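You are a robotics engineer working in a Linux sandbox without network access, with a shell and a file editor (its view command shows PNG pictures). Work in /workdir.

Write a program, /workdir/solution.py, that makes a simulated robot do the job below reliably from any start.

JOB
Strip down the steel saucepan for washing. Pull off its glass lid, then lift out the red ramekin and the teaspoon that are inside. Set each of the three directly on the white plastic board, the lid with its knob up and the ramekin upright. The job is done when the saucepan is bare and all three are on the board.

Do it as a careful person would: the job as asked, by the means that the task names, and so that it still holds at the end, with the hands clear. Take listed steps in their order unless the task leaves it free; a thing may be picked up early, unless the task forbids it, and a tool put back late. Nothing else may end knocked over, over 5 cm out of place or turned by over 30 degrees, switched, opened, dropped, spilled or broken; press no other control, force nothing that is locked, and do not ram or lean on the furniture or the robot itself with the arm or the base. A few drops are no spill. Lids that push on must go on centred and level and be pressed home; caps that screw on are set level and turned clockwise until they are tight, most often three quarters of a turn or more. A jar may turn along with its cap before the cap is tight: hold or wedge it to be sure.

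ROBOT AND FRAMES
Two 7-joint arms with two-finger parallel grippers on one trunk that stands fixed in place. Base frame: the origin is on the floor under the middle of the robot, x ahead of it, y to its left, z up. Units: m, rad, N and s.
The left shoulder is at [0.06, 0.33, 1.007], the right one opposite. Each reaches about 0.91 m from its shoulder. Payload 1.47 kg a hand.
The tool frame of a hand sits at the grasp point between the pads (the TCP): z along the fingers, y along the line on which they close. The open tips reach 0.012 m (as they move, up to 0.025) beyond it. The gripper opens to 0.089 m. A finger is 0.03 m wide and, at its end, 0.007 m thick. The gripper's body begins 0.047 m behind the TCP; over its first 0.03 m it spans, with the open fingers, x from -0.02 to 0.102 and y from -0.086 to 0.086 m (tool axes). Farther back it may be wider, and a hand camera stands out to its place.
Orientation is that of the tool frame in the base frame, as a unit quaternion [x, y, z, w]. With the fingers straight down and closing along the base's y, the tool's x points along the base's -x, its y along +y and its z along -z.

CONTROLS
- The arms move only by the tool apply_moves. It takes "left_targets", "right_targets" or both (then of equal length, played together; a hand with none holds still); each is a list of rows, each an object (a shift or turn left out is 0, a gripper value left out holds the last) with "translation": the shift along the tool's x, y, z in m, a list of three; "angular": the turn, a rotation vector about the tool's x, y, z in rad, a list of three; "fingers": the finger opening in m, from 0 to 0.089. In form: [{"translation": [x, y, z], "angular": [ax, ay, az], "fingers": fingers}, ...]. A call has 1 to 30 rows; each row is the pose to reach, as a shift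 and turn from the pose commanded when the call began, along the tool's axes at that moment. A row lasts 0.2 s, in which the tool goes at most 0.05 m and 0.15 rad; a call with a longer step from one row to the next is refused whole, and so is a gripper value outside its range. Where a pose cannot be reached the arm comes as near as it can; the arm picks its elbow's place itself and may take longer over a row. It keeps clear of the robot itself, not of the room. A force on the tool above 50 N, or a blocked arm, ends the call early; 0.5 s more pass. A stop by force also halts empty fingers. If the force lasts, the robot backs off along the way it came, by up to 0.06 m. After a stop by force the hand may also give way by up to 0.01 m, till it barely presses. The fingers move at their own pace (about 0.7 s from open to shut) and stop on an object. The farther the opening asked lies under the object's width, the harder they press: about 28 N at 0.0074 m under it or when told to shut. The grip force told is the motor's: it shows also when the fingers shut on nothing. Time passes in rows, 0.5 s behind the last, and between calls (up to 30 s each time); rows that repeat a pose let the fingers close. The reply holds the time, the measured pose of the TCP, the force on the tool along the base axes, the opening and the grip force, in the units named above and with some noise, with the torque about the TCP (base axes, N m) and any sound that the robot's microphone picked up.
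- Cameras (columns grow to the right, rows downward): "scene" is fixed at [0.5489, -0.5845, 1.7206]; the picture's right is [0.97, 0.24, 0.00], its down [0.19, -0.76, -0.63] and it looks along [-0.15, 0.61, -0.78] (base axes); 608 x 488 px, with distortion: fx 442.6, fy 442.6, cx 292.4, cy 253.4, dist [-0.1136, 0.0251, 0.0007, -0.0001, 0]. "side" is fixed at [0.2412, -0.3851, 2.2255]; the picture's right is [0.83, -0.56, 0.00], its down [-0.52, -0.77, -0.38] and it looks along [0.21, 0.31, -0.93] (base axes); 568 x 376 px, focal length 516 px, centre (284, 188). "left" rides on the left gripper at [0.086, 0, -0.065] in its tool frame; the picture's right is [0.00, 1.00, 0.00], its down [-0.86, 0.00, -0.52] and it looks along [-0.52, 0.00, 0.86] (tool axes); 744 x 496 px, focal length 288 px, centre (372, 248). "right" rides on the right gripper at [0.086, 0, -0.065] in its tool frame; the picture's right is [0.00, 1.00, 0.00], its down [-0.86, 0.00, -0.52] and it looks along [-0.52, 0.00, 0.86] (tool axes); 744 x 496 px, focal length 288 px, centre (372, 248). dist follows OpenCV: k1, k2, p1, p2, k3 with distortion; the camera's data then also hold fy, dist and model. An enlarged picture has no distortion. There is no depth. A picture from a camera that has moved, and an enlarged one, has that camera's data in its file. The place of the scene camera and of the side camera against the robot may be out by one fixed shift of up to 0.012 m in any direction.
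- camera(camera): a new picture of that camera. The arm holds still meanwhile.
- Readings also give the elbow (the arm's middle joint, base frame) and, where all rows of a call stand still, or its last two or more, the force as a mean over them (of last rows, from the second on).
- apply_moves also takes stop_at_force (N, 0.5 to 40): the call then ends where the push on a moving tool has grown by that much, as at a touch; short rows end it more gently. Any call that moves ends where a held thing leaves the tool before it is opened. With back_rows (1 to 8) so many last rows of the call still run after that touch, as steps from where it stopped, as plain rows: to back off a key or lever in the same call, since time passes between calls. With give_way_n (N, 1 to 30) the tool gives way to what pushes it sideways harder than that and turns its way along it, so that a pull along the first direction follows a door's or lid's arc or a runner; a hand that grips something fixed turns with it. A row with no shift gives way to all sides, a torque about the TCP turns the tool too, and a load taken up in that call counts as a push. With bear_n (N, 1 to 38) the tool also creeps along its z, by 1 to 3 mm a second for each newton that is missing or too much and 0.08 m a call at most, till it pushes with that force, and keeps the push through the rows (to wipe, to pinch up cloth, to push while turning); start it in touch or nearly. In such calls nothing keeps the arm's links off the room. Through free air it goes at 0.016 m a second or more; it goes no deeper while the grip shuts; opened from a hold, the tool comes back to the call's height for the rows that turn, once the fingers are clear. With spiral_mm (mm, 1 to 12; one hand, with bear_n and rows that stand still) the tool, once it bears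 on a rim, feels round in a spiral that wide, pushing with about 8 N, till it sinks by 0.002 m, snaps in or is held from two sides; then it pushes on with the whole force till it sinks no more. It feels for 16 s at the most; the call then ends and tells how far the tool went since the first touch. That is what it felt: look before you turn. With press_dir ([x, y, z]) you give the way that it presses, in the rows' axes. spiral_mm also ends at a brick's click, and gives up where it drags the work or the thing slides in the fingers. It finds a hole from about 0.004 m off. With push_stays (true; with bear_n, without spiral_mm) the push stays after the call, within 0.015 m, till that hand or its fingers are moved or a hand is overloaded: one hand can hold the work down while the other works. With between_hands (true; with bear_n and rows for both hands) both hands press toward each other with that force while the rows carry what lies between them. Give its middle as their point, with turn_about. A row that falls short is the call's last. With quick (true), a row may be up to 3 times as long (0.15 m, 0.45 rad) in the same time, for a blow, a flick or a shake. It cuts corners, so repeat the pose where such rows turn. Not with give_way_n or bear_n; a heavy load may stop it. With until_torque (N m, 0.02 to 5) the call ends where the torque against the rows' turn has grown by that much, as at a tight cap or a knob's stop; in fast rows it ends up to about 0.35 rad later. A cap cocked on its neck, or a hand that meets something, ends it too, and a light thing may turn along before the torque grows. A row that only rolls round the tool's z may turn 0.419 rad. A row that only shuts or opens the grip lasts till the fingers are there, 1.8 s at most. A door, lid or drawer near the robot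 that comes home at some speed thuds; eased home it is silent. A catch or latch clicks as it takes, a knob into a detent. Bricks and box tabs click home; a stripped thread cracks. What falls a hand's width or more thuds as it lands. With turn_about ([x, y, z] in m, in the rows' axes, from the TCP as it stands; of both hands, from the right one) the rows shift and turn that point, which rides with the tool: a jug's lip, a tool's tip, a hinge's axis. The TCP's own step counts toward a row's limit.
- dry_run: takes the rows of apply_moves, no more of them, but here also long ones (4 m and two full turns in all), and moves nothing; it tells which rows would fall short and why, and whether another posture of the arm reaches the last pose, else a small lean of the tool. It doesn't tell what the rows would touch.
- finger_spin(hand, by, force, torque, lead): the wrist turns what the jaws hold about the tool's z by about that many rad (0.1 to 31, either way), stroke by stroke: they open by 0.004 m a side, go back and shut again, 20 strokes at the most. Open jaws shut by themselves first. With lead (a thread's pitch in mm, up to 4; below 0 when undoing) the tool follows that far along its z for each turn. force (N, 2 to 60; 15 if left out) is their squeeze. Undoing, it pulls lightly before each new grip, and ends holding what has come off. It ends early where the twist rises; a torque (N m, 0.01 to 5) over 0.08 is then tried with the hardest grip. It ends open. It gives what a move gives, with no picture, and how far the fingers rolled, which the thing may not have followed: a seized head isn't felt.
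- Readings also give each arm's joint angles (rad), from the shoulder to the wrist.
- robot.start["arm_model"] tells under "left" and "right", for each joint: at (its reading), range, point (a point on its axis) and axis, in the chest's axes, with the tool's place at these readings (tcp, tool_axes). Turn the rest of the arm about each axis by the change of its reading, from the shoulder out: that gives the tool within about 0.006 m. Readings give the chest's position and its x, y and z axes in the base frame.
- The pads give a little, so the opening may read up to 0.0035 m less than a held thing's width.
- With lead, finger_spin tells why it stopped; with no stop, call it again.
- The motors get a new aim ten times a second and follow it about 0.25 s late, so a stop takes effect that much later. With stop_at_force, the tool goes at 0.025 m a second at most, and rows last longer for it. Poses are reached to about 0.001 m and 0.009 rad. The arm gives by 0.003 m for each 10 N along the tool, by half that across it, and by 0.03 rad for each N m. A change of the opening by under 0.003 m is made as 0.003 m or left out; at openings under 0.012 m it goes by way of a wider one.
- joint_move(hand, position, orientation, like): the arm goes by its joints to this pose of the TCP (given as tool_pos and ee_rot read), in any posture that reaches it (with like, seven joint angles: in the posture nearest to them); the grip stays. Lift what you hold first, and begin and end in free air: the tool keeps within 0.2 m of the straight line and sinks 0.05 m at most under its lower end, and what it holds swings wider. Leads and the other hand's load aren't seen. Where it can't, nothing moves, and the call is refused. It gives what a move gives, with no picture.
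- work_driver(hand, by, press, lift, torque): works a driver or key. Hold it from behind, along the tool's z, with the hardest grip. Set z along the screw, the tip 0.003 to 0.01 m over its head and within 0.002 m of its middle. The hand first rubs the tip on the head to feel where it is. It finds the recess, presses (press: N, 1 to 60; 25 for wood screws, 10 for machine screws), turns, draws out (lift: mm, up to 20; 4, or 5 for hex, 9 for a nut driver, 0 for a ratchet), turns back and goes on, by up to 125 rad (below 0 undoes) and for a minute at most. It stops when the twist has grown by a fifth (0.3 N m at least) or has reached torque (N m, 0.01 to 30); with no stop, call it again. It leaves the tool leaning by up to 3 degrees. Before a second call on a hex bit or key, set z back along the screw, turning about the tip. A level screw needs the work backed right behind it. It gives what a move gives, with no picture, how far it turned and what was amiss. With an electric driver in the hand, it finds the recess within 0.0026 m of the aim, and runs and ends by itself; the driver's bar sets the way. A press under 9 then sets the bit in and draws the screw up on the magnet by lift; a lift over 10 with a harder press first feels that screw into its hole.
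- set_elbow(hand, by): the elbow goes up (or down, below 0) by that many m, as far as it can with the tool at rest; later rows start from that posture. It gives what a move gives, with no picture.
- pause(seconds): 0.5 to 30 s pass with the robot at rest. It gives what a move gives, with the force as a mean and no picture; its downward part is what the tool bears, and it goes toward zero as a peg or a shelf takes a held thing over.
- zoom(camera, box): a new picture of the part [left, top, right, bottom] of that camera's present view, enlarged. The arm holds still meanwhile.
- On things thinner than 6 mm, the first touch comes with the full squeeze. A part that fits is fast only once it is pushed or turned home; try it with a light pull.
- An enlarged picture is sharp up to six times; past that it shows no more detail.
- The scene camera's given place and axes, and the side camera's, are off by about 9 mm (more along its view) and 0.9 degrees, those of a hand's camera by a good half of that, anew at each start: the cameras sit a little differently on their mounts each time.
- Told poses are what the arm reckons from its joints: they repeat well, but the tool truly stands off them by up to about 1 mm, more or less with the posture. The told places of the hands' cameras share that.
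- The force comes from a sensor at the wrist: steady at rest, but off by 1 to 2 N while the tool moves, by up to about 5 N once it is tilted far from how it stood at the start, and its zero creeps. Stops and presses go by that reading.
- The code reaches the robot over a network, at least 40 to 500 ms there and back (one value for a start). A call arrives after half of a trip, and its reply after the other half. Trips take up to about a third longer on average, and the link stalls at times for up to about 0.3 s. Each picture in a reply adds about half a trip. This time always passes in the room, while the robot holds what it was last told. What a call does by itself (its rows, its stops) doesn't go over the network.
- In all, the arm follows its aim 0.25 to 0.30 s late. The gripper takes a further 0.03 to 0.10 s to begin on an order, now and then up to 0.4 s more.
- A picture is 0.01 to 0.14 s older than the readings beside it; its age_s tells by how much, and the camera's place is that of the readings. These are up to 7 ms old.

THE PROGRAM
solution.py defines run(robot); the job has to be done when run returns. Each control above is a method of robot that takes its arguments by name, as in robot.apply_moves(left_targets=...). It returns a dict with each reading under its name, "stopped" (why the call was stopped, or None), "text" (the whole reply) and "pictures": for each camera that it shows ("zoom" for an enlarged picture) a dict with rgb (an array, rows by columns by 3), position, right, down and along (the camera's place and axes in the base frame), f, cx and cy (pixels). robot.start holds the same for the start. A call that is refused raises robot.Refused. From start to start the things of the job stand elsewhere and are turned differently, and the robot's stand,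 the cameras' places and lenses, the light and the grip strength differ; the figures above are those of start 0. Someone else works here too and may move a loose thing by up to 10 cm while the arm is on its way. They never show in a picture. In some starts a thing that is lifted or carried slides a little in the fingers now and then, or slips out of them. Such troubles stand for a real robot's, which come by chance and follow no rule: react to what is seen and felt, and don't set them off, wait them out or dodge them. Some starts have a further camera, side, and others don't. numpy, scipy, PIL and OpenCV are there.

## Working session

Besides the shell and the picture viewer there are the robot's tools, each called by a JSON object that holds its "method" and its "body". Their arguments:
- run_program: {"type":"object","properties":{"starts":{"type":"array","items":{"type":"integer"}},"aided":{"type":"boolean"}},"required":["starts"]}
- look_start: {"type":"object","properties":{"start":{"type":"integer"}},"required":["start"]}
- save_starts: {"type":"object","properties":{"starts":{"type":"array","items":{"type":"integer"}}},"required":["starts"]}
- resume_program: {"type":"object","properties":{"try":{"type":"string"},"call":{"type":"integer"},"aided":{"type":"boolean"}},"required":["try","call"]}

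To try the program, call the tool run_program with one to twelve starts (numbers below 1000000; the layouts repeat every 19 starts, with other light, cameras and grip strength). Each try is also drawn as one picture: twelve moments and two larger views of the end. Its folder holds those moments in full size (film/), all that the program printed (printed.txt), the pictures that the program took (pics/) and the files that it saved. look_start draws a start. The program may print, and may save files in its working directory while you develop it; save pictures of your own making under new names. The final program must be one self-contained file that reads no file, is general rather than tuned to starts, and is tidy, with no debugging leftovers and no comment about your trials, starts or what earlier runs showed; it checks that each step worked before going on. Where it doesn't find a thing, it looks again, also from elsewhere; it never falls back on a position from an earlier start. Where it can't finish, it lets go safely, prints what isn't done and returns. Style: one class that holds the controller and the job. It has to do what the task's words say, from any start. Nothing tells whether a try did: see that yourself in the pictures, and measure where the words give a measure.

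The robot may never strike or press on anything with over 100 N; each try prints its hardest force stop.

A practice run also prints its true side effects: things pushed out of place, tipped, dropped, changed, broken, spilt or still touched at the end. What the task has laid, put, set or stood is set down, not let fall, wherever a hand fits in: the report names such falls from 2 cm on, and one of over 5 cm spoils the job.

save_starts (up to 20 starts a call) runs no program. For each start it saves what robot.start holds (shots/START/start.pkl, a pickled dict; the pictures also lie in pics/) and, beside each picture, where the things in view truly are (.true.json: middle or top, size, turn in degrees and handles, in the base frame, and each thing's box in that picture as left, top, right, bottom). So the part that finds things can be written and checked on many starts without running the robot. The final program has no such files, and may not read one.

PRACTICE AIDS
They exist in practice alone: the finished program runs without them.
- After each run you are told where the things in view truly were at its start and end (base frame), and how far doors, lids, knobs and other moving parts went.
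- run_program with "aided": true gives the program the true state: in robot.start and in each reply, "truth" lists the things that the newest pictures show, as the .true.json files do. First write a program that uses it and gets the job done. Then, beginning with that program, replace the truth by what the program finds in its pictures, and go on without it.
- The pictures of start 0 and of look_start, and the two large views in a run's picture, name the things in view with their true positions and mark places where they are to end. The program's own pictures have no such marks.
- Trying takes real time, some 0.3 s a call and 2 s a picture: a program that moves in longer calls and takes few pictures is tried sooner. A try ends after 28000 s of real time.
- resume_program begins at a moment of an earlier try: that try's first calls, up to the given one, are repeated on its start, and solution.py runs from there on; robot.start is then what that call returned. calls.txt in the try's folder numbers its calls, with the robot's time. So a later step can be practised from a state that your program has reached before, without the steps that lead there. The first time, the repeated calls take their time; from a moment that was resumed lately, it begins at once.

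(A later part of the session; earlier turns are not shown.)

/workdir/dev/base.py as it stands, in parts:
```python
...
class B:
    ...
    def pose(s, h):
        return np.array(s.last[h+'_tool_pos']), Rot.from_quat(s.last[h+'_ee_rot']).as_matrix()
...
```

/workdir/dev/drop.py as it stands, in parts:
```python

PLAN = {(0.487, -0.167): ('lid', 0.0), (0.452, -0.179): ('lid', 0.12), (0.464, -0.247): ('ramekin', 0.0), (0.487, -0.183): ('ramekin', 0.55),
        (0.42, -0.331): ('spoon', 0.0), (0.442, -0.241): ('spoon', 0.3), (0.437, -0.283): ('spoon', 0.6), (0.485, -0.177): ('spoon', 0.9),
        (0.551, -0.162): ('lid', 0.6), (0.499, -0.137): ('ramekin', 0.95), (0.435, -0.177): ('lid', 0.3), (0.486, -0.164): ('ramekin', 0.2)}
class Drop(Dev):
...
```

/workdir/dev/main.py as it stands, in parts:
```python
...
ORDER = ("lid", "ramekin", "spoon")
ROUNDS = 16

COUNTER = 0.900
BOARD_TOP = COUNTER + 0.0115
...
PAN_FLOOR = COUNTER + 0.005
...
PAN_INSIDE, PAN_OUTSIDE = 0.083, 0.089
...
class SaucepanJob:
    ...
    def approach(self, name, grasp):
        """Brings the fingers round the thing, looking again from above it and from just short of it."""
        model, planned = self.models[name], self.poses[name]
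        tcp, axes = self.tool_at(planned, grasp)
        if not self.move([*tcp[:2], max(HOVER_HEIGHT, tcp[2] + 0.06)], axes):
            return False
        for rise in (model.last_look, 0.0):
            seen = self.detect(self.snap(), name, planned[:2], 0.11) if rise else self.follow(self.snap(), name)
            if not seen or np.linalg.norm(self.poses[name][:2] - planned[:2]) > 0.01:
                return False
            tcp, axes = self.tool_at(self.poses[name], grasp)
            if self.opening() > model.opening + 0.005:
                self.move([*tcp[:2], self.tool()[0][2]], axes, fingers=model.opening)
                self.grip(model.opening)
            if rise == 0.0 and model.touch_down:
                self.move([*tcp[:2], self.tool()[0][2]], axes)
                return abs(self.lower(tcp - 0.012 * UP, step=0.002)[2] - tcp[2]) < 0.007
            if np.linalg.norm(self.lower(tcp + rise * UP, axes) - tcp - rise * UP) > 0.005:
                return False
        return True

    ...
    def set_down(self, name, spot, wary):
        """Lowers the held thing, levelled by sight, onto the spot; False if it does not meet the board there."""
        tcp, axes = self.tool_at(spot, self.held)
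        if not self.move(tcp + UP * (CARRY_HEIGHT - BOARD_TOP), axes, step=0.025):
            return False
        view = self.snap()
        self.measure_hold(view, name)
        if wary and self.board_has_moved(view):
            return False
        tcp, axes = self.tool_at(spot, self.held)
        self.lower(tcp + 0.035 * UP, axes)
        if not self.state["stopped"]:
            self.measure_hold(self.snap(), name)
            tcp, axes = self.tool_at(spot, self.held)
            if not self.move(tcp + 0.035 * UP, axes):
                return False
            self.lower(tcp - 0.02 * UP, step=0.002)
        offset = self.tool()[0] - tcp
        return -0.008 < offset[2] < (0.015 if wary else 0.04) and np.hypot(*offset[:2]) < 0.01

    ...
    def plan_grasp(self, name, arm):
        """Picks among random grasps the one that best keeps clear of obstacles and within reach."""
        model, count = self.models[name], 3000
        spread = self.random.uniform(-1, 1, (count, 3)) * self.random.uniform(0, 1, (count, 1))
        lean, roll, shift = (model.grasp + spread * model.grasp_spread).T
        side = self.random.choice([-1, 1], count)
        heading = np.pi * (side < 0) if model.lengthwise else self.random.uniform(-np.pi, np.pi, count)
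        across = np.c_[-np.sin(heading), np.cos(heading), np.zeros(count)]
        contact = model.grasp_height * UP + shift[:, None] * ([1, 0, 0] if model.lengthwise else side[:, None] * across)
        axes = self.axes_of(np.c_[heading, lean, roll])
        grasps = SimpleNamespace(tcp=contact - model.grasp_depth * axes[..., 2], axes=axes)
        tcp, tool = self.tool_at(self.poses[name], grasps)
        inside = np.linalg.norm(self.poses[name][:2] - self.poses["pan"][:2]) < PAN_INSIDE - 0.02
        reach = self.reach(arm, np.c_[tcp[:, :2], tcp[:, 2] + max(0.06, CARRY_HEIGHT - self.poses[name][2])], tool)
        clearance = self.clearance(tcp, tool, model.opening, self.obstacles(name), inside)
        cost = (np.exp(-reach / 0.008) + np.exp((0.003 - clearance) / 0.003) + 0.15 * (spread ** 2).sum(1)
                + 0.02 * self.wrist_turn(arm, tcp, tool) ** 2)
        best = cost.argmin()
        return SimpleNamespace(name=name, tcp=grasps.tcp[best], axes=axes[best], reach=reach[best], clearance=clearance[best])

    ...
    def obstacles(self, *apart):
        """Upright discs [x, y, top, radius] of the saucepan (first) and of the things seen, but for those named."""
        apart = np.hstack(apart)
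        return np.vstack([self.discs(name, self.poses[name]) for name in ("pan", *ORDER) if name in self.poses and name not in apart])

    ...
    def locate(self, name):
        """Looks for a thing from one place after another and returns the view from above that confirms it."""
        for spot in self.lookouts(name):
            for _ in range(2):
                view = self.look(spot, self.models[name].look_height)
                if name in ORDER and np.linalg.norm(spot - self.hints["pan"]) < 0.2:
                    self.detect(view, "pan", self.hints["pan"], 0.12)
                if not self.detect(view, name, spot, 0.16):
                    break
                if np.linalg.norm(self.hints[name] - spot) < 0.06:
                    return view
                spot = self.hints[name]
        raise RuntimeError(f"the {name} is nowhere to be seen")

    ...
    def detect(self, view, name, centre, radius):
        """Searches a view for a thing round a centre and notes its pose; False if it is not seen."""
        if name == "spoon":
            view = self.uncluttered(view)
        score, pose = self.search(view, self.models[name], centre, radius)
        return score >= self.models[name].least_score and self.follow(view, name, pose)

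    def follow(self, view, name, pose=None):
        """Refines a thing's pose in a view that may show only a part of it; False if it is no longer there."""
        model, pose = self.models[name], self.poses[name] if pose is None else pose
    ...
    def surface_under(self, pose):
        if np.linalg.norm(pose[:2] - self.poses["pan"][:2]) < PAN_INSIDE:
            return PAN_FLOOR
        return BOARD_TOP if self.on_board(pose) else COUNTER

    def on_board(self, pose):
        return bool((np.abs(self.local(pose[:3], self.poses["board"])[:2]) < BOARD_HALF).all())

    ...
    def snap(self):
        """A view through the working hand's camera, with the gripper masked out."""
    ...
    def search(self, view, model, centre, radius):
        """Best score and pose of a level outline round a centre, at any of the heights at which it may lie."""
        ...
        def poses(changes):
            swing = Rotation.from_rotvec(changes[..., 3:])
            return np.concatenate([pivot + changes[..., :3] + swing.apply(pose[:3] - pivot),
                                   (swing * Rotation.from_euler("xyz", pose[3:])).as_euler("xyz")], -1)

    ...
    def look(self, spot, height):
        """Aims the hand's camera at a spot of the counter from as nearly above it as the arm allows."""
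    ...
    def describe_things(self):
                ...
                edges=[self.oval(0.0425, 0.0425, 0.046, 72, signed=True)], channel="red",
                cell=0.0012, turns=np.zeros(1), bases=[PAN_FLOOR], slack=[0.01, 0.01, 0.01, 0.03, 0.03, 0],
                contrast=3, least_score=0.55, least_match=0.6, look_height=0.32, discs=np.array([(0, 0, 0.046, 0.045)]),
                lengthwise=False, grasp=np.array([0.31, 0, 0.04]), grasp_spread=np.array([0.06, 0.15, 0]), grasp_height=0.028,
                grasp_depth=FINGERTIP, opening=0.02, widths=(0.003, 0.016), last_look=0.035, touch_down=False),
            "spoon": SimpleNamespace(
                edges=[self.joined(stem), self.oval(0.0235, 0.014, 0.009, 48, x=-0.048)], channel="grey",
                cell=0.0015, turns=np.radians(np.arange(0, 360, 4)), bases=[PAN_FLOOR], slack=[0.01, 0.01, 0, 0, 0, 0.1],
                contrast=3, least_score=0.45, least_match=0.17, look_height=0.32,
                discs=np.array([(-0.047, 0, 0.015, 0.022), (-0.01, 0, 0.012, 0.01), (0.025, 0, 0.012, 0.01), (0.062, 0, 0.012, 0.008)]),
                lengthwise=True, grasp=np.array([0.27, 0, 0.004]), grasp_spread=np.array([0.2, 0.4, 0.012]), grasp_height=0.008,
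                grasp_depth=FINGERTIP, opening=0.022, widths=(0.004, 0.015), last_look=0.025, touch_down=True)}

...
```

```bash
cd /workdir && grep -h -E "detect spoon" runs/022_start{5,6,7}/log.txt | cut -c8-70 | tr '\n' ';'; python - <<'E'
s=open('dev/main.py').read()
def rep(a,b):
    global s
    assert s.count(a)==1,(s.count(a),a); s=s.replace(a,b)
rep('''            seen = self.detect(self.snap(), name, planned[:2], 0.11) if rise else self.follow(self.snap(), name)
''','''            view = self.snap()
            seen = (rise > 0 and self.detect(view, name, planned[:2], 0.11)) or self.follow(view, name)
''')
rep('''            for _ in range(2):
                view = self.look(spot, self.models[name].look_height)
                if name in ORDER and np.linalg.norm(spot - self.hints["pan"]) < 0.2:
                    self.detect(view, "pan", self.hints["pan"], 0.12)
                if not self.detect(view, name, spot, 0.16):
                    break
                if np.linalg.norm(self.hints[name] - spot) < 0.06:
                    return view
                spot = self.hints[name]
''','''            for aside in (0.0, 0.04, -0.04):
                view = self.look(spot + [0.0, aside], self.models[name].look_height)
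                if name in ORDER and np.linalg.norm(spot - self.hints["pan"]) < 0.2:
                    self.detect(view, "pan", self.hints["pan"], 0.12)
                if self.detect(view, name, spot, 0.16):
                    if np.linalg.norm(self.hints[name] - spot) < 0.06:
                        return view
                    spot = self.hints[name]
''')
rep('''        score, pose = self.search(view, self.models[name], centre, radius)
        return score >= self.models[name].least_score and self.follow(view, name, pose)
''','''        score, pose = self.search(view, self.models[name], centre, radius)
        if name == "spoon" and not self.in_pan(pose):
            score -= CLUTTER_DOUBT
        return score >= self.models[name].least_score and self.follow(view, name, pose)
''')
rep('''        if np.linalg.norm(pose[:2] - self.poses["pan"][:2]) < PAN_INSIDE:
            return PAN_FLOOR
        return BOARD_TOP if self.on_board(pose) else COUNTER
''','''        return PAN_FLOOR if self.in_pan(pose) else BOARD_TOP if self.on_board(pose) else COUNTER

    def in_pan(self, pose):
        return np.linalg.norm(pose[:2] - self.poses["pan"][:2]) < PAN_INSIDE - 0.02
''')
rep('''        inside = np.linalg.norm(self.poses[name][:2] - self.poses["pan"][:2]) < PAN_INSIDE - 0.02
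''','')
rep("self.obstacles(name), inside)","self.obstacles(name), self.in_pan(self.poses[name]))")
rep('''ROUNDS = 16
''','''ROUNDS = 16
CLUTTER_DOUBT = 0.14  # How much more a spoon's outline must convince outside the saucepan, among other shiny things.
''')
rep("least_score=0.45, least_match=0.17","least_score=0.43, least_match=0.17")
open('dev/main.py','w').write(s)
d=open('dev/drop.py').read().replace("(0.487, -0.167): ('lid', 0.0)","(0.487, -0.167): ('lid', 0.0), (0.488, -0.161): ('lid', 0.0), (0.486, -0.166): ('lid', 0.0)").replace(", (0.486, -0.164): ('ramekin', 0.2)}",", (0.432, -0.261): ('ramekin', 0.2)}")
open('dev/drop.py','w').write(d)
E
cat dev/main.py dev/wrap.py dev/drop.py > solution.py; python -c "import solution"
```

```text
#57 detect spoon True score 0.56 [0.4827 0.2496 0.905 ];#59 detect spoon True score 0.55 [0.4837 0.2491 0.905 ];#79 detect spoon True score 0.54 [0.4128 0.1646 0.905 ];#81 detect spoon True score 0.50 [0.4158 0.1641 0.905 ];#103 detect spoon True score 0.63 [ 0.3487 -0.1468  0.905 ];#57 detect spoon True score 0.63 [0.4842 0.2005 0.905 ];#59 detect spoon True score 0.56 [0.4826 0.1991 0.905 ];#70 detect spoon True score 0.58 [0.5106 0.2019 0.905 ];#72 detect spoon True score 0.63 [0.5101 0.2035 0.905 ];#92 detect spoon True score 0.61 [0.4057 0.0061 0.905 ];#94 detect spoon True score 0.61 [0.4069 0.0058 0.905 ];#117 detect spoon True score 0.74 [ 0.3556 -0.1883  0.905 ];#57 detect spoon True score 0.56 [0.5289 0.2489 0.905 ];#59 detect spoon True score 0.58 [0.5339 0.2456 0.905 ];#70 detect spoon True score 0.70 [0.5553 0.259  0.905 ];#72 detect spoon True score 0.63 [0.5615 0.2548 0.905 ];#89 detect spoon True score 0.56 [0.5644 0.2572 0.905 ];#91 detect spoon True score 0.48 [0.5599 0.2613 0.905 ];#111 detect spoon True score 0.54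 [ 0.4172 -0.0385  0.905 ];#114 detect spoon True score 0.57 [ 0.4199 -0.0432  0.905 ];#116 detect spoon True score 0.53 [ 0.4229 -0.0423  0.905 ];#130 detect spoon True score 0.55 [ 0.4176 -0.043   0.905 ];#132 detect spoon True score 0.53 [ 0.4203 -0.0347  0.905 ];#149 detect spoon True score 0.69 [ 0.392 -0.023  0.905];#151 detect spoon True score 0.61 [ 0.3911 -0.0203  0.905 ];#173 detect spoon True score 0.71 [ 0.3916 -0.1025  0.905 ];
```

{"method": "run_program", "body": {"starts": [0,8,9,10,12], "aided": true}}

```text
start 0: the program ran to its end; ended at 170 s after 100 calls; force stops 0; side effects: none; picture: runs/023_start0/film.png
truly, at the start (base frame, m): saucepan lid middle [0.563, 0.25, 1.015], turned -90.0 degrees; plastic board middle [0.487, -0.167, 0.906], turned -6.0 degrees; ramekin middle [0.588, 0.25, 0.928], turned -90.0 degrees; teaspoon middle [0.533, 0.248, 0.912], turned -89.0 degrees; saucepan middle [0.563, 0.167, 0.949], turned -90.0 degrees
truly, at the end (base frame, m): saucepan lid middle [0.528, -0.16, 0.941], turned -117.0 degrees; plastic board middle [0.487, -0.168, 0.906], turned -6.0 degrees; ramekin middle [0.391, -0.089, 0.934], turned 161.0 degrees; teaspoon middle [0.408, -0.226, 0.918], turned 146.0 degrees; wire clamp bow middle [0.792, -0.067, 1.021], slid to 0.0015 (shut 0.0, open 0.009); wooden jar lid middle [0.8, -0.1, 1.021], turned to -0.0 degrees (shut 0.0, open 125.0); wire clamp loop middle [0.792, -0.068, 1.005], turned to -0.5 degrees (shut 0.0, open 235.0); heap of mustard middle [0.745, -0.157, 0.927]; little mustard dish middle [0.745, -0.157, 0.918], turned -94.0 degrees; wire clamp lever middle [0.791, -0.063, 0.982], turned to -0.0 degrees (shut 0.0, open 155.0); clip-top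 mustard jar middle [0.8, -0.099, 0.957], turned -76.0 degrees; utensil drawer middle [0.556, -0.2, 0.768], slid to 0.0 (shut 0.0, open 0.34); saucepan middle [0.563, 0.167, 0.949], turned -90.0 degrees; frankfurter sausage middle [0.8, -0.203, 0.927]; hot dog bun middle [0.806, -0.21, 0.931]
truly, parts that move: cutlery drawer slides from 0 (shut) to 340 (open) mm: 0 at the start, 0 to 0 on the way, 0 at the end; wire clamp bow slides from 0 (shut) to 9 (open) mm: 1.5 at the start, 1.5 to 1.5 on the way, 1.5 at the end; wooden jar lid turns from 0 (shut) to 125 (open) degrees: -0 at the start, -0 to -0 on the way, -0 at the end; wire clamp lever turns from 0 (shut) to 155 (open) degrees: -0 at the start, -0 to -0 on the way, -0 at the end; utensil drawer slides from 0 (shut) to 340 (open) mm: 0 at the start, 0 to 0 on the way, 0 at the end; wire clamp loop turns from 0 (shut) to 235 (open) degrees: -0.5 at the start, -0.5 to -0.5 on the way, -0.5 at the end
Done: the saucepan is bare, and lid, ramekin and teaspoon are on the board.
t 169.5 ['DROP lid 0.0 w 0.000']

start 8: the program ran to its end; ended at 247 s after 126 calls; force stops 0; side effects: none; picture: runs/023_start8/film.png
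truly, at the start (base frame, m): saucepan lid middle [0.612, 0.25, 1.015], turned -90.0 degrees; plastic board middle [0.551, -0.162, 0.906], turned -178.0 degrees; ramekin middle [0.637, 0.25, 0.928], turned -90.0 degrees; teaspoon middle [0.583, 0.248, 0.912], turned -89.0 degrees
truly, at the end (base frame, m): saucepan lid middle [0.59, -0.174, 0.941], turned -130.0 degrees; plastic board middle [0.551, -0.162, 0.906], turned -178.0 degrees; ramekin middle [0.451, -0.23, 0.934], turned -72.0 degrees; teaspoon middle [0.461, -0.079, 0.918], turned -167.0 degrees; wire clamp bow middle [0.842, -0.067, 1.021], slid to 0.0015 (shut 0.0, open 0.009); wooden jar lid middle [0.85, -0.1, 1.021], turned to -0.0 degrees (shut 0.0, open 125.0); wire clamp loop middle [0.842, -0.068, 1.005], turned to -0.5 degrees (shut 0.0, open 235.0); heap of mustard middle [0.795, -0.157, 0.927]; wire clamp lever middle [0.841, -0.063, 0.982], turned to -0.0 degrees (shut 0.0, open 155.0); little mustard dish middle [0.794, -0.158, 0.918], turned -102.0 degrees; clip-top mustard jar middle [0.85, -0.099, 0.957], turned -76.0 degrees; saucepan middle [0.616, 0.165, 0.949], turned -73.0 degrees; utensil drawer middle [0.606, -0.2, 0.768], slid to 0.0 (shut 0.0, open 0.34); frankfurter sausage middle [0.85, -0.203, 0.927]; hot dog bun middle [0.856, -0.21, 0.931]
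truly, parts that move: cutlery drawer slides from 0 (shut) to 340 (open) mm: 0 at the start, 0 to 0 on the way, 0 at the end; wire clamp bow slides from 0 (shut) to 9 (open) mm: 1.5 at the start, 1.5 to 1.5 on the way, 1.5 at the end; wooden jar lid turns from 0 (shut) to 125 (open) degrees: -0 at the start, -0 to -0 on the way, -0 at the end; wire clamp lever turns from 0 (shut) to 155 (open) degrees: -0 at the start, -0 to -0 on the way, -0 at the end; utensil drawer slides from 0 (shut) to 340 (open) mm: 0 at the start, 0 to 0 on the way, 0 at the end; wire clamp loop turns from 0 (shut) to 235 (open) degrees: -0.5 at the start, -0.5 to -0.5 on the way, -0.5 at the end
Done: the saucepan is bare, and lid, ramekin and teaspoon are on the board.
t 246.5 ['DROP lid 0.6 w 0.000', 'arm switch', 'stop:d pose is now the measured one', 'pick failed spoon']

start 9: the program ran to its end; ended at 190 s after 108 calls; force stops 0; side effects: none; picture: runs/023_start9/film.png
truly, at the start (base frame, m): saucepan lid middle [0.563, 0.3, 1.015], turned -90.0 degrees; plastic board middle [0.499, -0.137, 0.906], turned 179.0 degrees; ramekin middle [0.588, 0.3, 0.928], turned -90.0 degrees; teaspoon middle [0.533, 0.298, 0.912], turned -89.0 degrees; saucepan middle [0.563, 0.217, 0.949], turned -90.0 degrees
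truly, at the end (base frame, m): saucepan lid middle [0.542, -0.15, 0.941], turned -175.0 degrees; plastic board middle [0.499, -0.137, 0.906], turned 179.0 degrees; ramekin middle [0.362, -0.06, 0.934], turned -9.0 degrees; teaspoon middle [0.379, -0.177, 0.918], turned 57.0 degrees; wire clamp bow middle [0.792, -0.017, 1.021], slid to 0.0015 (shut 0.0, open 0.009); wooden jar lid middle [0.8, -0.05, 1.021], turned to -0.0 degrees (shut 0.0, open 125.0); heap of mustard middle [0.745, -0.106, 0.927]; wire clamp loop middle [0.792, -0.018, 1.005], turned to -0.5 degrees (shut 0.0, open 235.0); little mustard dish middle [0.745, -0.107, 0.918], turned -96.0 degrees; wire clamp lever middle [0.791, -0.013, 0.982], turned to -0.0 degrees (shut 0.0, open 155.0); clip-top mustard jar middle [0.8, -0.049, 0.957], turned -76.0 degrees; utensil drawer middle [0.556, -0.15, 0.768], slid to 0.0 (shut 0.0, open 0.34); frankfurter sausage middle [0.8, -0.153, 0.927]; hot dog bun middle [0.806, -0.16, 0.931]; saucepan middle [0.563, 0.217, 0.949], turned -90.0 degrees
truly, parts that move: cutlery drawer slides from 0 (shut) to 340 (open) mm: 0 at the start, 0 to 0 on the way, 0 at the end; wooden jar lid turns from 0 (shut) to 125 (open) degrees: -0 at the start, -0 to -0 on the way, -0 at the end; utensil drawer slides from 0 (shut) to 340 (open) mm: 0 at the start, 0 to 0 on the way, 0 at the end; wire clamp bow slides from 0 (shut) to 9 (open) mm: 1.5 at the start, 1.5 to 1.5 on the way, 1.5 at the end; wire clamp loop turns from 0 (shut) to 235 (open) degrees: -0.5 at the start, -0.5 to -0.5 on the way, -0.5 at the end; wire clamp lever turns from 0 (shut) to 155 (open) degrees: -0 at the start, -0 to -0 on the way, -0 at the end; hob power key slides from 0 (shut) to 2 (open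) mm: -0 at the start, -0 to -0 on the way, -0 at the end
Done: the saucepan is bare, and lid, ramekin and teaspoon are on the board.
t 190.1 ['DROP ramekin 0.95 w 0.000', 'litter 4', 'arm switch']

start 10: the program ran to its end; ended at 165 s after 101 calls; force stops 0; side effects: none; picture: runs/023_start10/film.png
truly, at the start (base frame, m): saucepan lid middle [0.513, 0.3, 1.015], turned -90.0 degrees; plastic board middle [0.435, -0.177, 0.906], turned 4.0 degrees; ramekin middle [0.538, 0.3, 0.928], turned -90.0 degrees; teaspoon middle [0.483, 0.298, 0.912], turned -89.0 degrees; saucepan middle [0.513, 0.217, 0.949], turned -90.0 degrees
truly, at the end (base frame, m): saucepan lid middle [0.475, -0.165, 0.941], turned -96.0 degrees; plastic board middle [0.435, -0.177, 0.906], turned 4.0 degrees; ramekin middle [0.328, -0.118, 0.934], turned -173.0 degrees; teaspoon middle [0.371, -0.242, 0.918], turned 144.0 degrees; heap of mustard middle [0.695, -0.106, 0.927]; wire clamp bow middle [0.742, -0.017, 1.021], slid to 0.0015 (shut 0.0, open 0.009); wooden jar lid middle [0.75, -0.05, 1.021], turned to -0.0 degrees (shut 0.0, open 125.0); little mustard dish middle [0.695, -0.107, 0.918], turned -94.0 degrees; wire clamp loop middle [0.742, -0.018, 1.005], turned to -0.5 degrees (shut 0.0, open 235.0); wire clamp lever middle [0.741, -0.013, 0.982], turned to -0.0 degrees (shut 0.0, open 155.0); clip-top mustard jar middle [0.75, -0.049, 0.957], turned -76.0 degrees; frankfurter sausage middle [0.75, -0.153, 0.927]; hot dog bun middle [0.756, -0.16, 0.931]
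truly, parts that move: cutlery drawer slides from 0 (shut) to 340 (open) mm: 0 at the start, 0 to 0 on the way, 0 at the end; wooden jar lid turns from 0 (shut) to 125 (open) degrees: -0 at the start, -0 to -0 on the way, -0 at the end; wire clamp lever turns from 0 (shut) to 155 (open) degrees: -0 at the start, -0 to -0 on the way, -0 at the end; wire clamp bow slides from 0 (shut) to 9 (open) mm: 1.5 at the start, 1.5 to 1.5 on the way, 1.5 at the end; wire clamp loop turns from 0 (shut) to 235 (open) degrees: -0.5 at the start, -0.5 to -0.5 on the way, -0.5 at the end; hob power key slides from 0 (shut) to 2 (open) mm: -0 at the start, -0 to -0 on the way, -0 at the end
Done: the saucepan is bare, and lid, ramekin and teaspoon are on the board.
t 164.6 ['DROP lid 0.3 w 0.000']

start 12: the program ran to its end; ended at 358 s after 206 calls; force stops 0; side effects: none; picture: runs/023_start12/film.png
truly, at the start (base frame, m): saucepan lid middle [0.512, 0.25, 1.015], turned -90.0 degrees; plastic board middle [0.432, -0.261, 0.905], turned -92.0 degrees; ramekin middle [0.537, 0.25, 0.928], turned -90.0 degrees; teaspoon middle [0.483, 0.248, 0.912], turned -89.0 degrees; saucepan middle [0.512, 0.167, 0.949], turned -90.0 degrees
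truly, at the end (base frame, m): saucepan lid middle [0.412, -0.3, 0.94], turned -160.0 degrees; plastic board middle [0.432, -0.261, 0.905], turned -92.0 degrees; ramekin middle [0.499, 0.166, 1.016], turned -80.0 degrees; teaspoon middle [0.483, 0.248, 0.912], turned -89.0 degrees; wooden jar lid middle [0.75, -0.1, 1.021], turned to -0.0 degrees (shut 0.0, open 125.0); wire clamp bow middle [0.742, -0.067, 1.021], slid to 0.0015 (shut 0.0, open 0.009); wire clamp lever middle [0.741, -0.063, 0.982], turned to -0.0 degrees (shut 0.0, open 155.0); clip-top mustard jar middle [0.75, -0.099, 0.957], turned -76.0 degrees; heap of mustard middle [0.695, -0.156, 0.927]; little mustard dish middle [0.695, -0.157, 0.918], turned -91.0 degrees; hot dog bun middle [0.756, -0.21, 0.931]; burlap cloth middle [0.764, -0.121, 0.901], its own corners [[0.567, -0.014, 0.901], [0.717, -0.341, 0.901], [0.962, -0.228, 0.901], [0.815, 0.1, 0.901]], 100% lying open; silicone turner middle [0.747, -0.465, 0.908], turned -180.0 degrees; saucepan middle [0.512, 0.167, 0.949], turned -90.0 degrees; red cabbage shred middle [1.026, -0.351, 0.938], turned -142.0 degrees; red cabbage shred middle [0.992, -0.395, 0.939], turned -121.0 degrees
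truly, parts that move: cutlery drawer slides from 0 (shut) to 340 (open) mm: 0 at the start, 0 to 0 on the way, 0 at the end; wooden jar lid turns from 0 (shut) to 125 (open) degrees: -0 at the start, -0 to -0 on the way, -0 at the end; utensil drawer slides from 0 (shut) to 340 (open) mm: 0 at the start, 0 to 0 on the way, 0 at the end; wire clamp lever turns from 0 (shut) to 155 (open) degrees: -0 at the start, -0 to -0 on the way, -0 at the end; wire clamp bow slides from 0 (shut) to 9 (open) mm: 1.5 at the start, 1.5 to 1.5 on the way, 1.5 at the end; wire clamp loop turns from 0 (shut) to 235 (open) degrees: -0.3 at the start, -0.3 to -0.3 on the way, -0.3 at the end; hob power key slides from 0 (shut) to 2 (open) mm: -0 at the start, -0 to -0 on the way, -0 at the end
Not done, not seen on the board: ramekin, spoon.
t 357.1 ['DROP ramekin 0.2 w 0.000', 'arm switch', 'pick failed ramekin', 'pick failed ramekin', 'pick failed ramekin', 'pick failed ramekin', 'pick failed ramekin', 'pick failed ramekin', 'pick failed ramekin', 'pick failed ramekin', 'pick failed ramekin', 'pick failed ramekin', 'pick failed ramekin', 'pick failed ramekin', 'pick failed ramekin', 'pick failed ramekin']
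```

```bash
cd /workdir; wc -l dev/main.py; sed -n 1,330p dev/main.py
```

```text
804 dev/main.py
"""Strips a saucepan for washing: its lid, the ramekin and the teaspoon go onto the plastic board.

Things are found by fitting their outlines to pictures of the hand camera. A thing's pose is
[x, y, z, roll, pitch, yaw] of the middle of its underside. A hand's attitude is [heading, lean, roll]:
the fingers point down and lean toward the heading, which is the side that the camera is on.
Lengths are in m, angles in rad and forces in N.
"""
from types import SimpleNamespace

import cv2
import numpy as np
from scipy.spatial.transform import Rotation

ORDER = ("lid", "ramekin", "spoon")
ROUNDS = 16
CLUTTER_DOUBT = 0.14  # How much more a spoon's outline must convince outside the saucepan, among other shiny things.

COUNTER = 0.900
BOARD_TOP = COUNTER + 0.0115
BOARD_HALF = np.array([0.19, 0.13])
PAN_FLOOR = COUNTER + 0.005
PAN_TOP = COUNTER + 0.094
PAN_INSIDE, PAN_OUTSIDE = 0.083, 0.089
LID_SEAT = COUNTER + 0.086
CARRY_HEIGHT = PAN_TOP + 0.025
HOVER_HEIGHT = PAN_TOP + 0.066
TRAVEL_HEIGHT = PAN_TOP + 0.135

SHOULDERS = {"left": np.array([0.06, 0.33, 1.007]), "right": np.array([0.06, -0.33, 1.007])}
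ARM_SPAN, WRIST_LENGTH, WRIST_OFFSET = 0.649, 0.2467, 0.076
WRIST_TURN = np.radians(130)
OPEN, EMPTY, FINGERTIP = 0.089, 0.001, 0.024
CAMERA_PLACE = np.array([0.086, 0.0, -0.065])
CAMERA_AXES = np.array([[0.0, 1.0, 0.0], [-0.8547, 0.0, -0.5192], [-0.5192, 0.0, 0.8547]])
CAMERA_TILT = np.radians(31)
OPEN_FINGER_EDGES = np.array([
    [(0.016, 0.0509, -0.004), (0.016, 0.0509, 0.008)], [(0.015, 0.05, 0.011), (0.015, 0.047, 0.011)],
    [(0.011, 0.0444, 0.011), (-0.011, 0.0444, 0.011)], [(-0.015, 0.0444, 0.007), (-0.015, 0.0444, -0.022)]])
UP = np.array([0.0, 0.0, 1.0])


class SaucepanJob:
    """Finds, picks, sets down and checks each thing, and goes back to any that is not in its place."""

    def __init__(self, robot):
        self.robot, self.state, self.arm = robot, robot.start, "left"
        self.models = self.describe_things()
        self.mounts = {arm: SimpleNamespace(place=CAMERA_PLACE, axes=CAMERA_AXES, match=0.0) for arm in SHOULDERS}
        self.poses, self.hints, self.done = {}, {}, set()
        self.litter, self.held = np.empty((0, 3)), None
        self.random = np.random.default_rng(0)

    # ---- The job

    def run(self):
        try:
            self.park("right")
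            self.locate("pan")
            self.hints.update({name: self.poses["pan"][:2] for name in ORDER})
            name = self.next_thing()
            for _ in range(ROUNDS):
                if name is None:
                    break
                if self.pick(name):
                    self.place(name)
                name = self.next_thing()
        except (RuntimeError, self.robot.Refused) as trouble:
            print(f"Cannot go on: {trouble}.")
        self.let_go()
        missing = [name for name in ORDER if name not in self.done]
        print(f"Not done, not seen on the board: {', '.join(missing)}." if missing
              else "Done: the saucepan is bare, and lid, ramekin and teaspoon are on the board.")

    def next_thing(self):
        """Looks over the board and returns the first thing that is not yet in its place, or None."""
        view = self.locate("board")
        self.done = {name for name in ORDER if name in self.poses and self.on_board(self.poses[name])
                     and self.detect(view, name, self.hints[name], 0.05) and self.is_set(name)}
        self.note_litter(view)
        for name in ORDER:
            if name not in self.done:
                self.locate(name)
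                if not self.is_set(name):
                    return name
                self.done.add(name)
        return None

    def is_set(self, name):
        """Whether the thing stands level on the board, wholly within its edges and apart from the others."""
        pose, board = self.poses[name], self.poses["board"]
        discs = self.discs(name, pose)
        within = BOARD_HALF - np.abs(self.local(discs[:, :3], board)[:, :2]) - discs[:, 3:]
        apart = [self.gaps(discs, self.discs(other, self.poses[other])).min()
                 for other in ORDER[:ORDER.index(name)] if other in self.poses]
        return (within.min() > 0 and min(apart, default=0) > -0.002
                and abs(pose[2] - BOARD_TOP) < 0.012 and np.hypot(*pose[3:5]) < 0.15)

    def pick(self, name):
        """Takes the thing up to carrying height; False if it has to be looked for and tried again."""
        self.choose_arm(name)
        model, grasp = self.models[name], self.plan_grasp(name, self.arm)
        if self.approach(name, grasp):
            self.grip(0.0)
            if model.widths[0] < self.opening() < model.widths[1]:
                self.held = self.grasp_now(name, self.poses[name])
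                self.raise_held()
                return self.still_held(name)
            self.grip(model.opening)
        self.withdraw()
        return False

    def approach(self, name, grasp):
        """Brings the fingers round the thing, looking again from above it and from just short of it."""
        model, planned = self.models[name], self.poses[name]
        tcp, axes = self.tool_at(planned, grasp)
        if not self.move([*tcp[:2], max(HOVER_HEIGHT, tcp[2] + 0.06)], axes):
            return False
        for rise in (model.last_look, 0.0):
            view = self.snap()
            seen = (rise > 0 and self.detect(view, name, planned[:2], 0.11)) or self.follow(view, name)
            if not seen or np.linalg.norm(self.poses[name][:2] - planned[:2]) > 0.01:
                return False
            tcp, axes = self.tool_at(self.poses[name], grasp)
            if self.opening() > model.opening + 0.005:
                self.move([*tcp[:2], self.tool()[0][2]], axes, fingers=model.opening)
                self.grip(model.opening)
            if rise == 0.0 and model.touch_down:
                self.move([*tcp[:2], self.tool()[0][2]], axes)
                return abs(self.lower(tcp - 0.012 * UP, step=0.002)[2] - tcp[2]) < 0.007
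            if np.linalg.norm(self.lower(tcp + rise * UP, axes) - tcp - rise * UP) > 0.005:
                return False
        return True

    def place(self, name):
        """Carries the held thing to a free spot of the board and opens only once the board bears it.

        An early touch is distrusted at first; if it keeps coming, the thing hangs lower than was thought.
        """
        for wary in (True, True, False, False):
            spot = self.plan_spot(name, self.held, self.arm)[1]
            borne = self.set_down(name, spot, wary)
            if not self.still_held(name):
                return
            if borne:
                self.poses[name], self.hints[name] = spot, spot[:2]
                self.release(name)
                return
            self.raise_held()
            if not self.still_held(name):
                return
            self.locate("board")
        raise RuntimeError(f"the board offers no place for the {name}")

    def set_down(self, name, spot, wary):
        """Lowers the held thing, levelled by sight, onto the spot; False if it does not meet the board there."""
        tcp, axes = self.tool_at(spot, self.held)
        if not self.move(tcp + UP * (CARRY_HEIGHT - BOARD_TOP), axes, step=0.025):
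            return False
        view = self.snap()
        self.measure_hold(view, name)
        if wary and self.board_has_moved(view):
            return False
        tcp, axes = self.tool_at(spot, self.held)
        self.lower(tcp + 0.035 * UP, axes)
        if not self.state["stopped"]:
            self.measure_hold(self.snap(), name)
            tcp, axes = self.tool_at(spot, self.held)
            if not self.move(tcp + 0.035 * UP, axes):
                return False
            self.lower(tcp - 0.02 * UP, step=0.002)
        offset = self.tool()[0] - tcp
        return -0.008 < offset[2] < (0.015 if wary else 0.04) and np.hypot(*offset[:2]) < 0.01

    def raise_held(self):
        self.move(self.tool()[0] + UP * max(0.01, CARRY_HEIGHT - self.held_pose()[2]), step=0.02)

    def still_held(self, name):
        """Checks the grip; a thing that has slipped out is to be looked for under the hand."""
        if self.opening() < self.models[name].widths[0]:
            self.grip(0.0)
        if self.opening() > EMPTY:
            return True
        self.hints[name], self.held = self.held_pose()[:2], None
        self.poses.pop(name)
        self.withdraw()
        return False

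    def release(self, name):
        self.grip(self.models[name].opening + 0.004)
        self.held = None
        self.withdraw()

    def let_go(self):
        """Puts back whatever is still held where it was taken from, and leaves the hand high and clear."""
        try:
            if self.held is not None:
                name = self.held.name
                tcp, axes = self.tool_at(self.poses[name], self.held)
                self.raise_held()
                self.move([*tcp[:2], max(self.tool()[0][2], tcp[2] + 0.03)], axes, step=0.025)
                self.lower([*self.tool()[0][:2], COUNTER], step=0.003)
                self.release(name)
            self.withdraw()
        except self.robot.Refused as refusal:
            print(f"The hand could not be cleared: {refusal}.")

    # ---- Planning

    def choose_arm(self, name):
        """Keeps to the arm nearest the thing unless only the other one gets at both it and the board."""
        def margin(arm):
            grasp = self.plan_grasp(name, arm)
            return min(grasp.reach, grasp.clearance - 0.005, self.plan_spot(name, grasp, arm)[0])

        arm = self.nearest_arm(self.poses[name])
        if margin(arm) < -0.005:
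            arm = max(SHOULDERS, key=margin)
        if arm != self.arm:
            self.park(self.arm)
            self.arm = arm
            self.locate(name)

    def plan_grasp(self, name, arm):
        """Picks among random grasps the one that best keeps clear of obstacles and within reach."""
        model, count = self.models[name], 3000
        spread = self.random.uniform(-1, 1, (count, 3)) * self.random.uniform(0, 1, (count, 1))
        lean, roll, shift = (model.grasp + spread * model.grasp_spread).T
        side = self.random.choice([-1, 1], count)
        heading = np.pi * (side < 0) if model.lengthwise else self.random.uniform(-np.pi, np.pi, count)
        across = np.c_[-np.sin(heading), np.cos(heading), np.zeros(count)]
        contact = model.grasp_height * UP + shift[:, None] * ([1, 0, 0] if model.lengthwise else side[:, None] * across)
        axes = self.axes_of(np.c_[heading, lean, roll])
        grasps = SimpleNamespace(tcp=contact - model.grasp_depth * axes[..., 2], axes=axes)
        tcp, tool = self.tool_at(self.poses[name], grasps)
        reach = self.reach(arm, np.c_[tcp[:, :2], tcp[:, 2] + max(0.06, CARRY_HEIGHT - self.poses[name][2])], tool)
        clearance = self.clearance(tcp, tool, model.opening, self.obstacles(name), self.in_pan(self.poses[name]))
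        cost = (np.exp(-reach / 0.008) + np.exp((0.003 - clearance) / 0.003) + 0.15 * (spread ** 2).sum(1)
                + 0.02 * self.wrist_turn(arm, tcp, tool) ** 2)
        best = cost.argmin()
        return SimpleNamespace(name=name, tcp=grasps.tcp[best], axes=axes[best], reach=reach[best], clearance=clearance[best])

    def plan_spot(self, name, grasp, arm):
        """Lays out all things still to come on the board; returns this one's reach margin and pose."""
        board, cell = self.poses["board"], 0.002
        later = [other for other in ORDER if other != name and other not in self.done]
        obstacles = self.obstacles(name, later)
        room = self.free_room(obstacles, cell)
        carriers = [(name, grasp, arm)] + [(other, self.usual_grasp(other), self.nearest_arm(self.poses["pan"])) for other in later]

        def judge(layouts):
            cost, laid, results = 0, [], []
            for (thing, hold, carrier), part in zip(carriers, np.moveaxis(layouts, 1, 0)):
                poses = np.c_[self.placed(part * [1, 1, 0], board)[:, :2], np.full((len(part), 3), [BOARD_TOP, 0, 0]), part[:, 2]]
                discs = self.discs(thing, poses)
                cells = (self.local(discs[..., :3], board)[..., :2] + BOARD_HALF) / cell
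                tcp, axes = self.tool_at(poses, hold)
                reach = self.reach(carrier, tcp + UP * (CARRY_HEIGHT - BOARD_TOP), axes)
                margins = [self.sample(room, cells) - discs[..., 3], reach[:, None]]
                margins += [self.gaps(discs, others).reshape(len(part), -1) for others in laid]
                if thing == name:
                    margins.append(2 * self.clearance(tcp, axes, self.models[name].opening, obstacles)[:, None])
                cost = cost + np.exp(-np.hstack(margins) / 0.008).sum(1) + 0.005 * self.wrist_turn(carrier, tcp, axes) ** 2
                laid.append(discs)
                results.append((reach, poses))
            return cost, *results[0]

        layouts = self.random.uniform(-1, 1, (4000, len(carriers), 3)) * [*(BOARD_HALF - 0.03), np.pi]
        layout = self.minimise(lambda tries, _: judge(tries)[0], layouts,
                               (0.04, 0.03, 0.02, 0.02, 0.01, 0.01, 0.005, 0.005, 0.002), [1, 1, 20])
        _, reach, poses = judge(layout[None])
        return reach[0], poses[0]

    def minimise(self, cost, tries, spreads, scale):
        """Random search that scatters ever closer round its best tries; the cost is told the present spread."""
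        for spread in spreads:
            best = tries[cost(tries, spread).argsort()[:100]]
            copies = best.repeat(20, 0)
            noise = self.random.normal(size=copies.shape) * (self.random.random(copies.shape) < 0.7)
            tries = np.vstack([best, copies + noise * spread * scale])
        return tries[cost(tries, spreads[-1]).argmin()]

    def usual_grasp(self, name):
        model = self.models[name]
        axes = self.axes_of(np.array([0.0, *model.grasp[:2]]))
        return SimpleNamespace(tcp=model.grasp_height * UP - model.grasp_depth * axes[:, 2], axes=axes)

    def free_room(self, obstacles, cell):
        """Map over the board of the distance to its edges, a hanging hole at either end and what lies on it."""
        x, y = np.meshgrid(*[np.arange(-half, half + cell / 2, cell) for half in BOARD_HALF])
        room = np.minimum(BOARD_HALF[0] - np.abs(x), BOARD_HALF[1] - np.abs(y))
        room = np.minimum(room, np.hypot(np.abs(x) - 0.16, np.maximum(np.abs(y) - 0.025, 0)) - 0.005)
        for disc in np.vstack([obstacles, np.c_[self.litter, np.full(len(self.litter), 0.015)]]):
            centre = self.local(disc[:3], self.poses["board"])
            room = np.minimum(room, np.hypot(x - centre[0], y - centre[1]) - disc[3])
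        return room.astype(np.float32)

    def obstacles(self, *apart):
        """Upright discs [x, y, top, radius] of the saucepan (first) and of the things seen, but for those named."""
        apart = np.hstack(apart)
        return np.vstack([self.discs(name, self.poses[name]) for name in ("pan", *ORDER) if name in self.poses and name not in apart])

    def clearance(self, tcp, axes, opening, obstacles, in_pan=False):
        """Least distance from the gripper to the obstacles, of which the first is hollow for a hand in the pan."""
        half = opening / 2
        flank = np.array([(0.016, half + 0.007, 0.024), (0.009, half + 0.013, 0.016), (0.009, half + 0.013, -0.005),
                          (0.009, half + 0.022, -0.02), (0.009, half + 0.033, -0.033),
                          (0.007, 0.052 + 0.47 * opening, -0.038 - 0.2 * opening), (0.025, 0.044, -0.047),
                          (0.028, 0.015, -0.047), (0.015, 0.052, -0.055), (0.03, 0.048, -0.08)])
        body = np.array([(-0.057, 0.022, -0.083), (0.05, 0.022, -0.06), (0.075, 0.022, -0.06), (0.102, 0.022, -0.047)])
        points = np.vstack([flank, flank * [-1, 1, 1], body])
        points = tcp[:, None] + np.vstack([points, points * [1, -1, 1]]) @ axes.transpose(0, 2, 1)
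        least = np.inf
        for index, (x, y, top, radius) in enumerate(obstacles):
            distance = np.hypot(points[..., 0] - x, points[..., 1] - y)
            beside = PAN_INSIDE - distance if in_pan and index == 0 else distance - radius
            least = np.minimum(least, np.maximum(beside, points[..., 2] - top).min(1))
        return least

    def reach(self, arm, tcp, axes):
        """How far a tool pose lies within the arm's span and the wrist's turn; below 0 it is out of reach."""
        fingers = axes[..., 2]
        back = SHOULDERS[arm] - tcp + WRIST_LENGTH * fingers
        along = (back * fingers).sum(-1)
        across = np.linalg.norm(back - along[..., None] * fingers, axis=-1)
        return np.minimum(ARM_SPAN - np.hypot(along, across - WRIST_OFFSET), 0.1 * (WRIST_TURN - np.abs(self.wrist_turn(arm, tcp, axes))))

    def wrist_turn(self, arm, tcp, axes):
        turn = np.arctan2(axes[..., 1, 0], axes[..., 0, 0]) - self.bearing(arm, tcp)
        return (turn + np.pi) % (2 * np.pi) - np.pi
```

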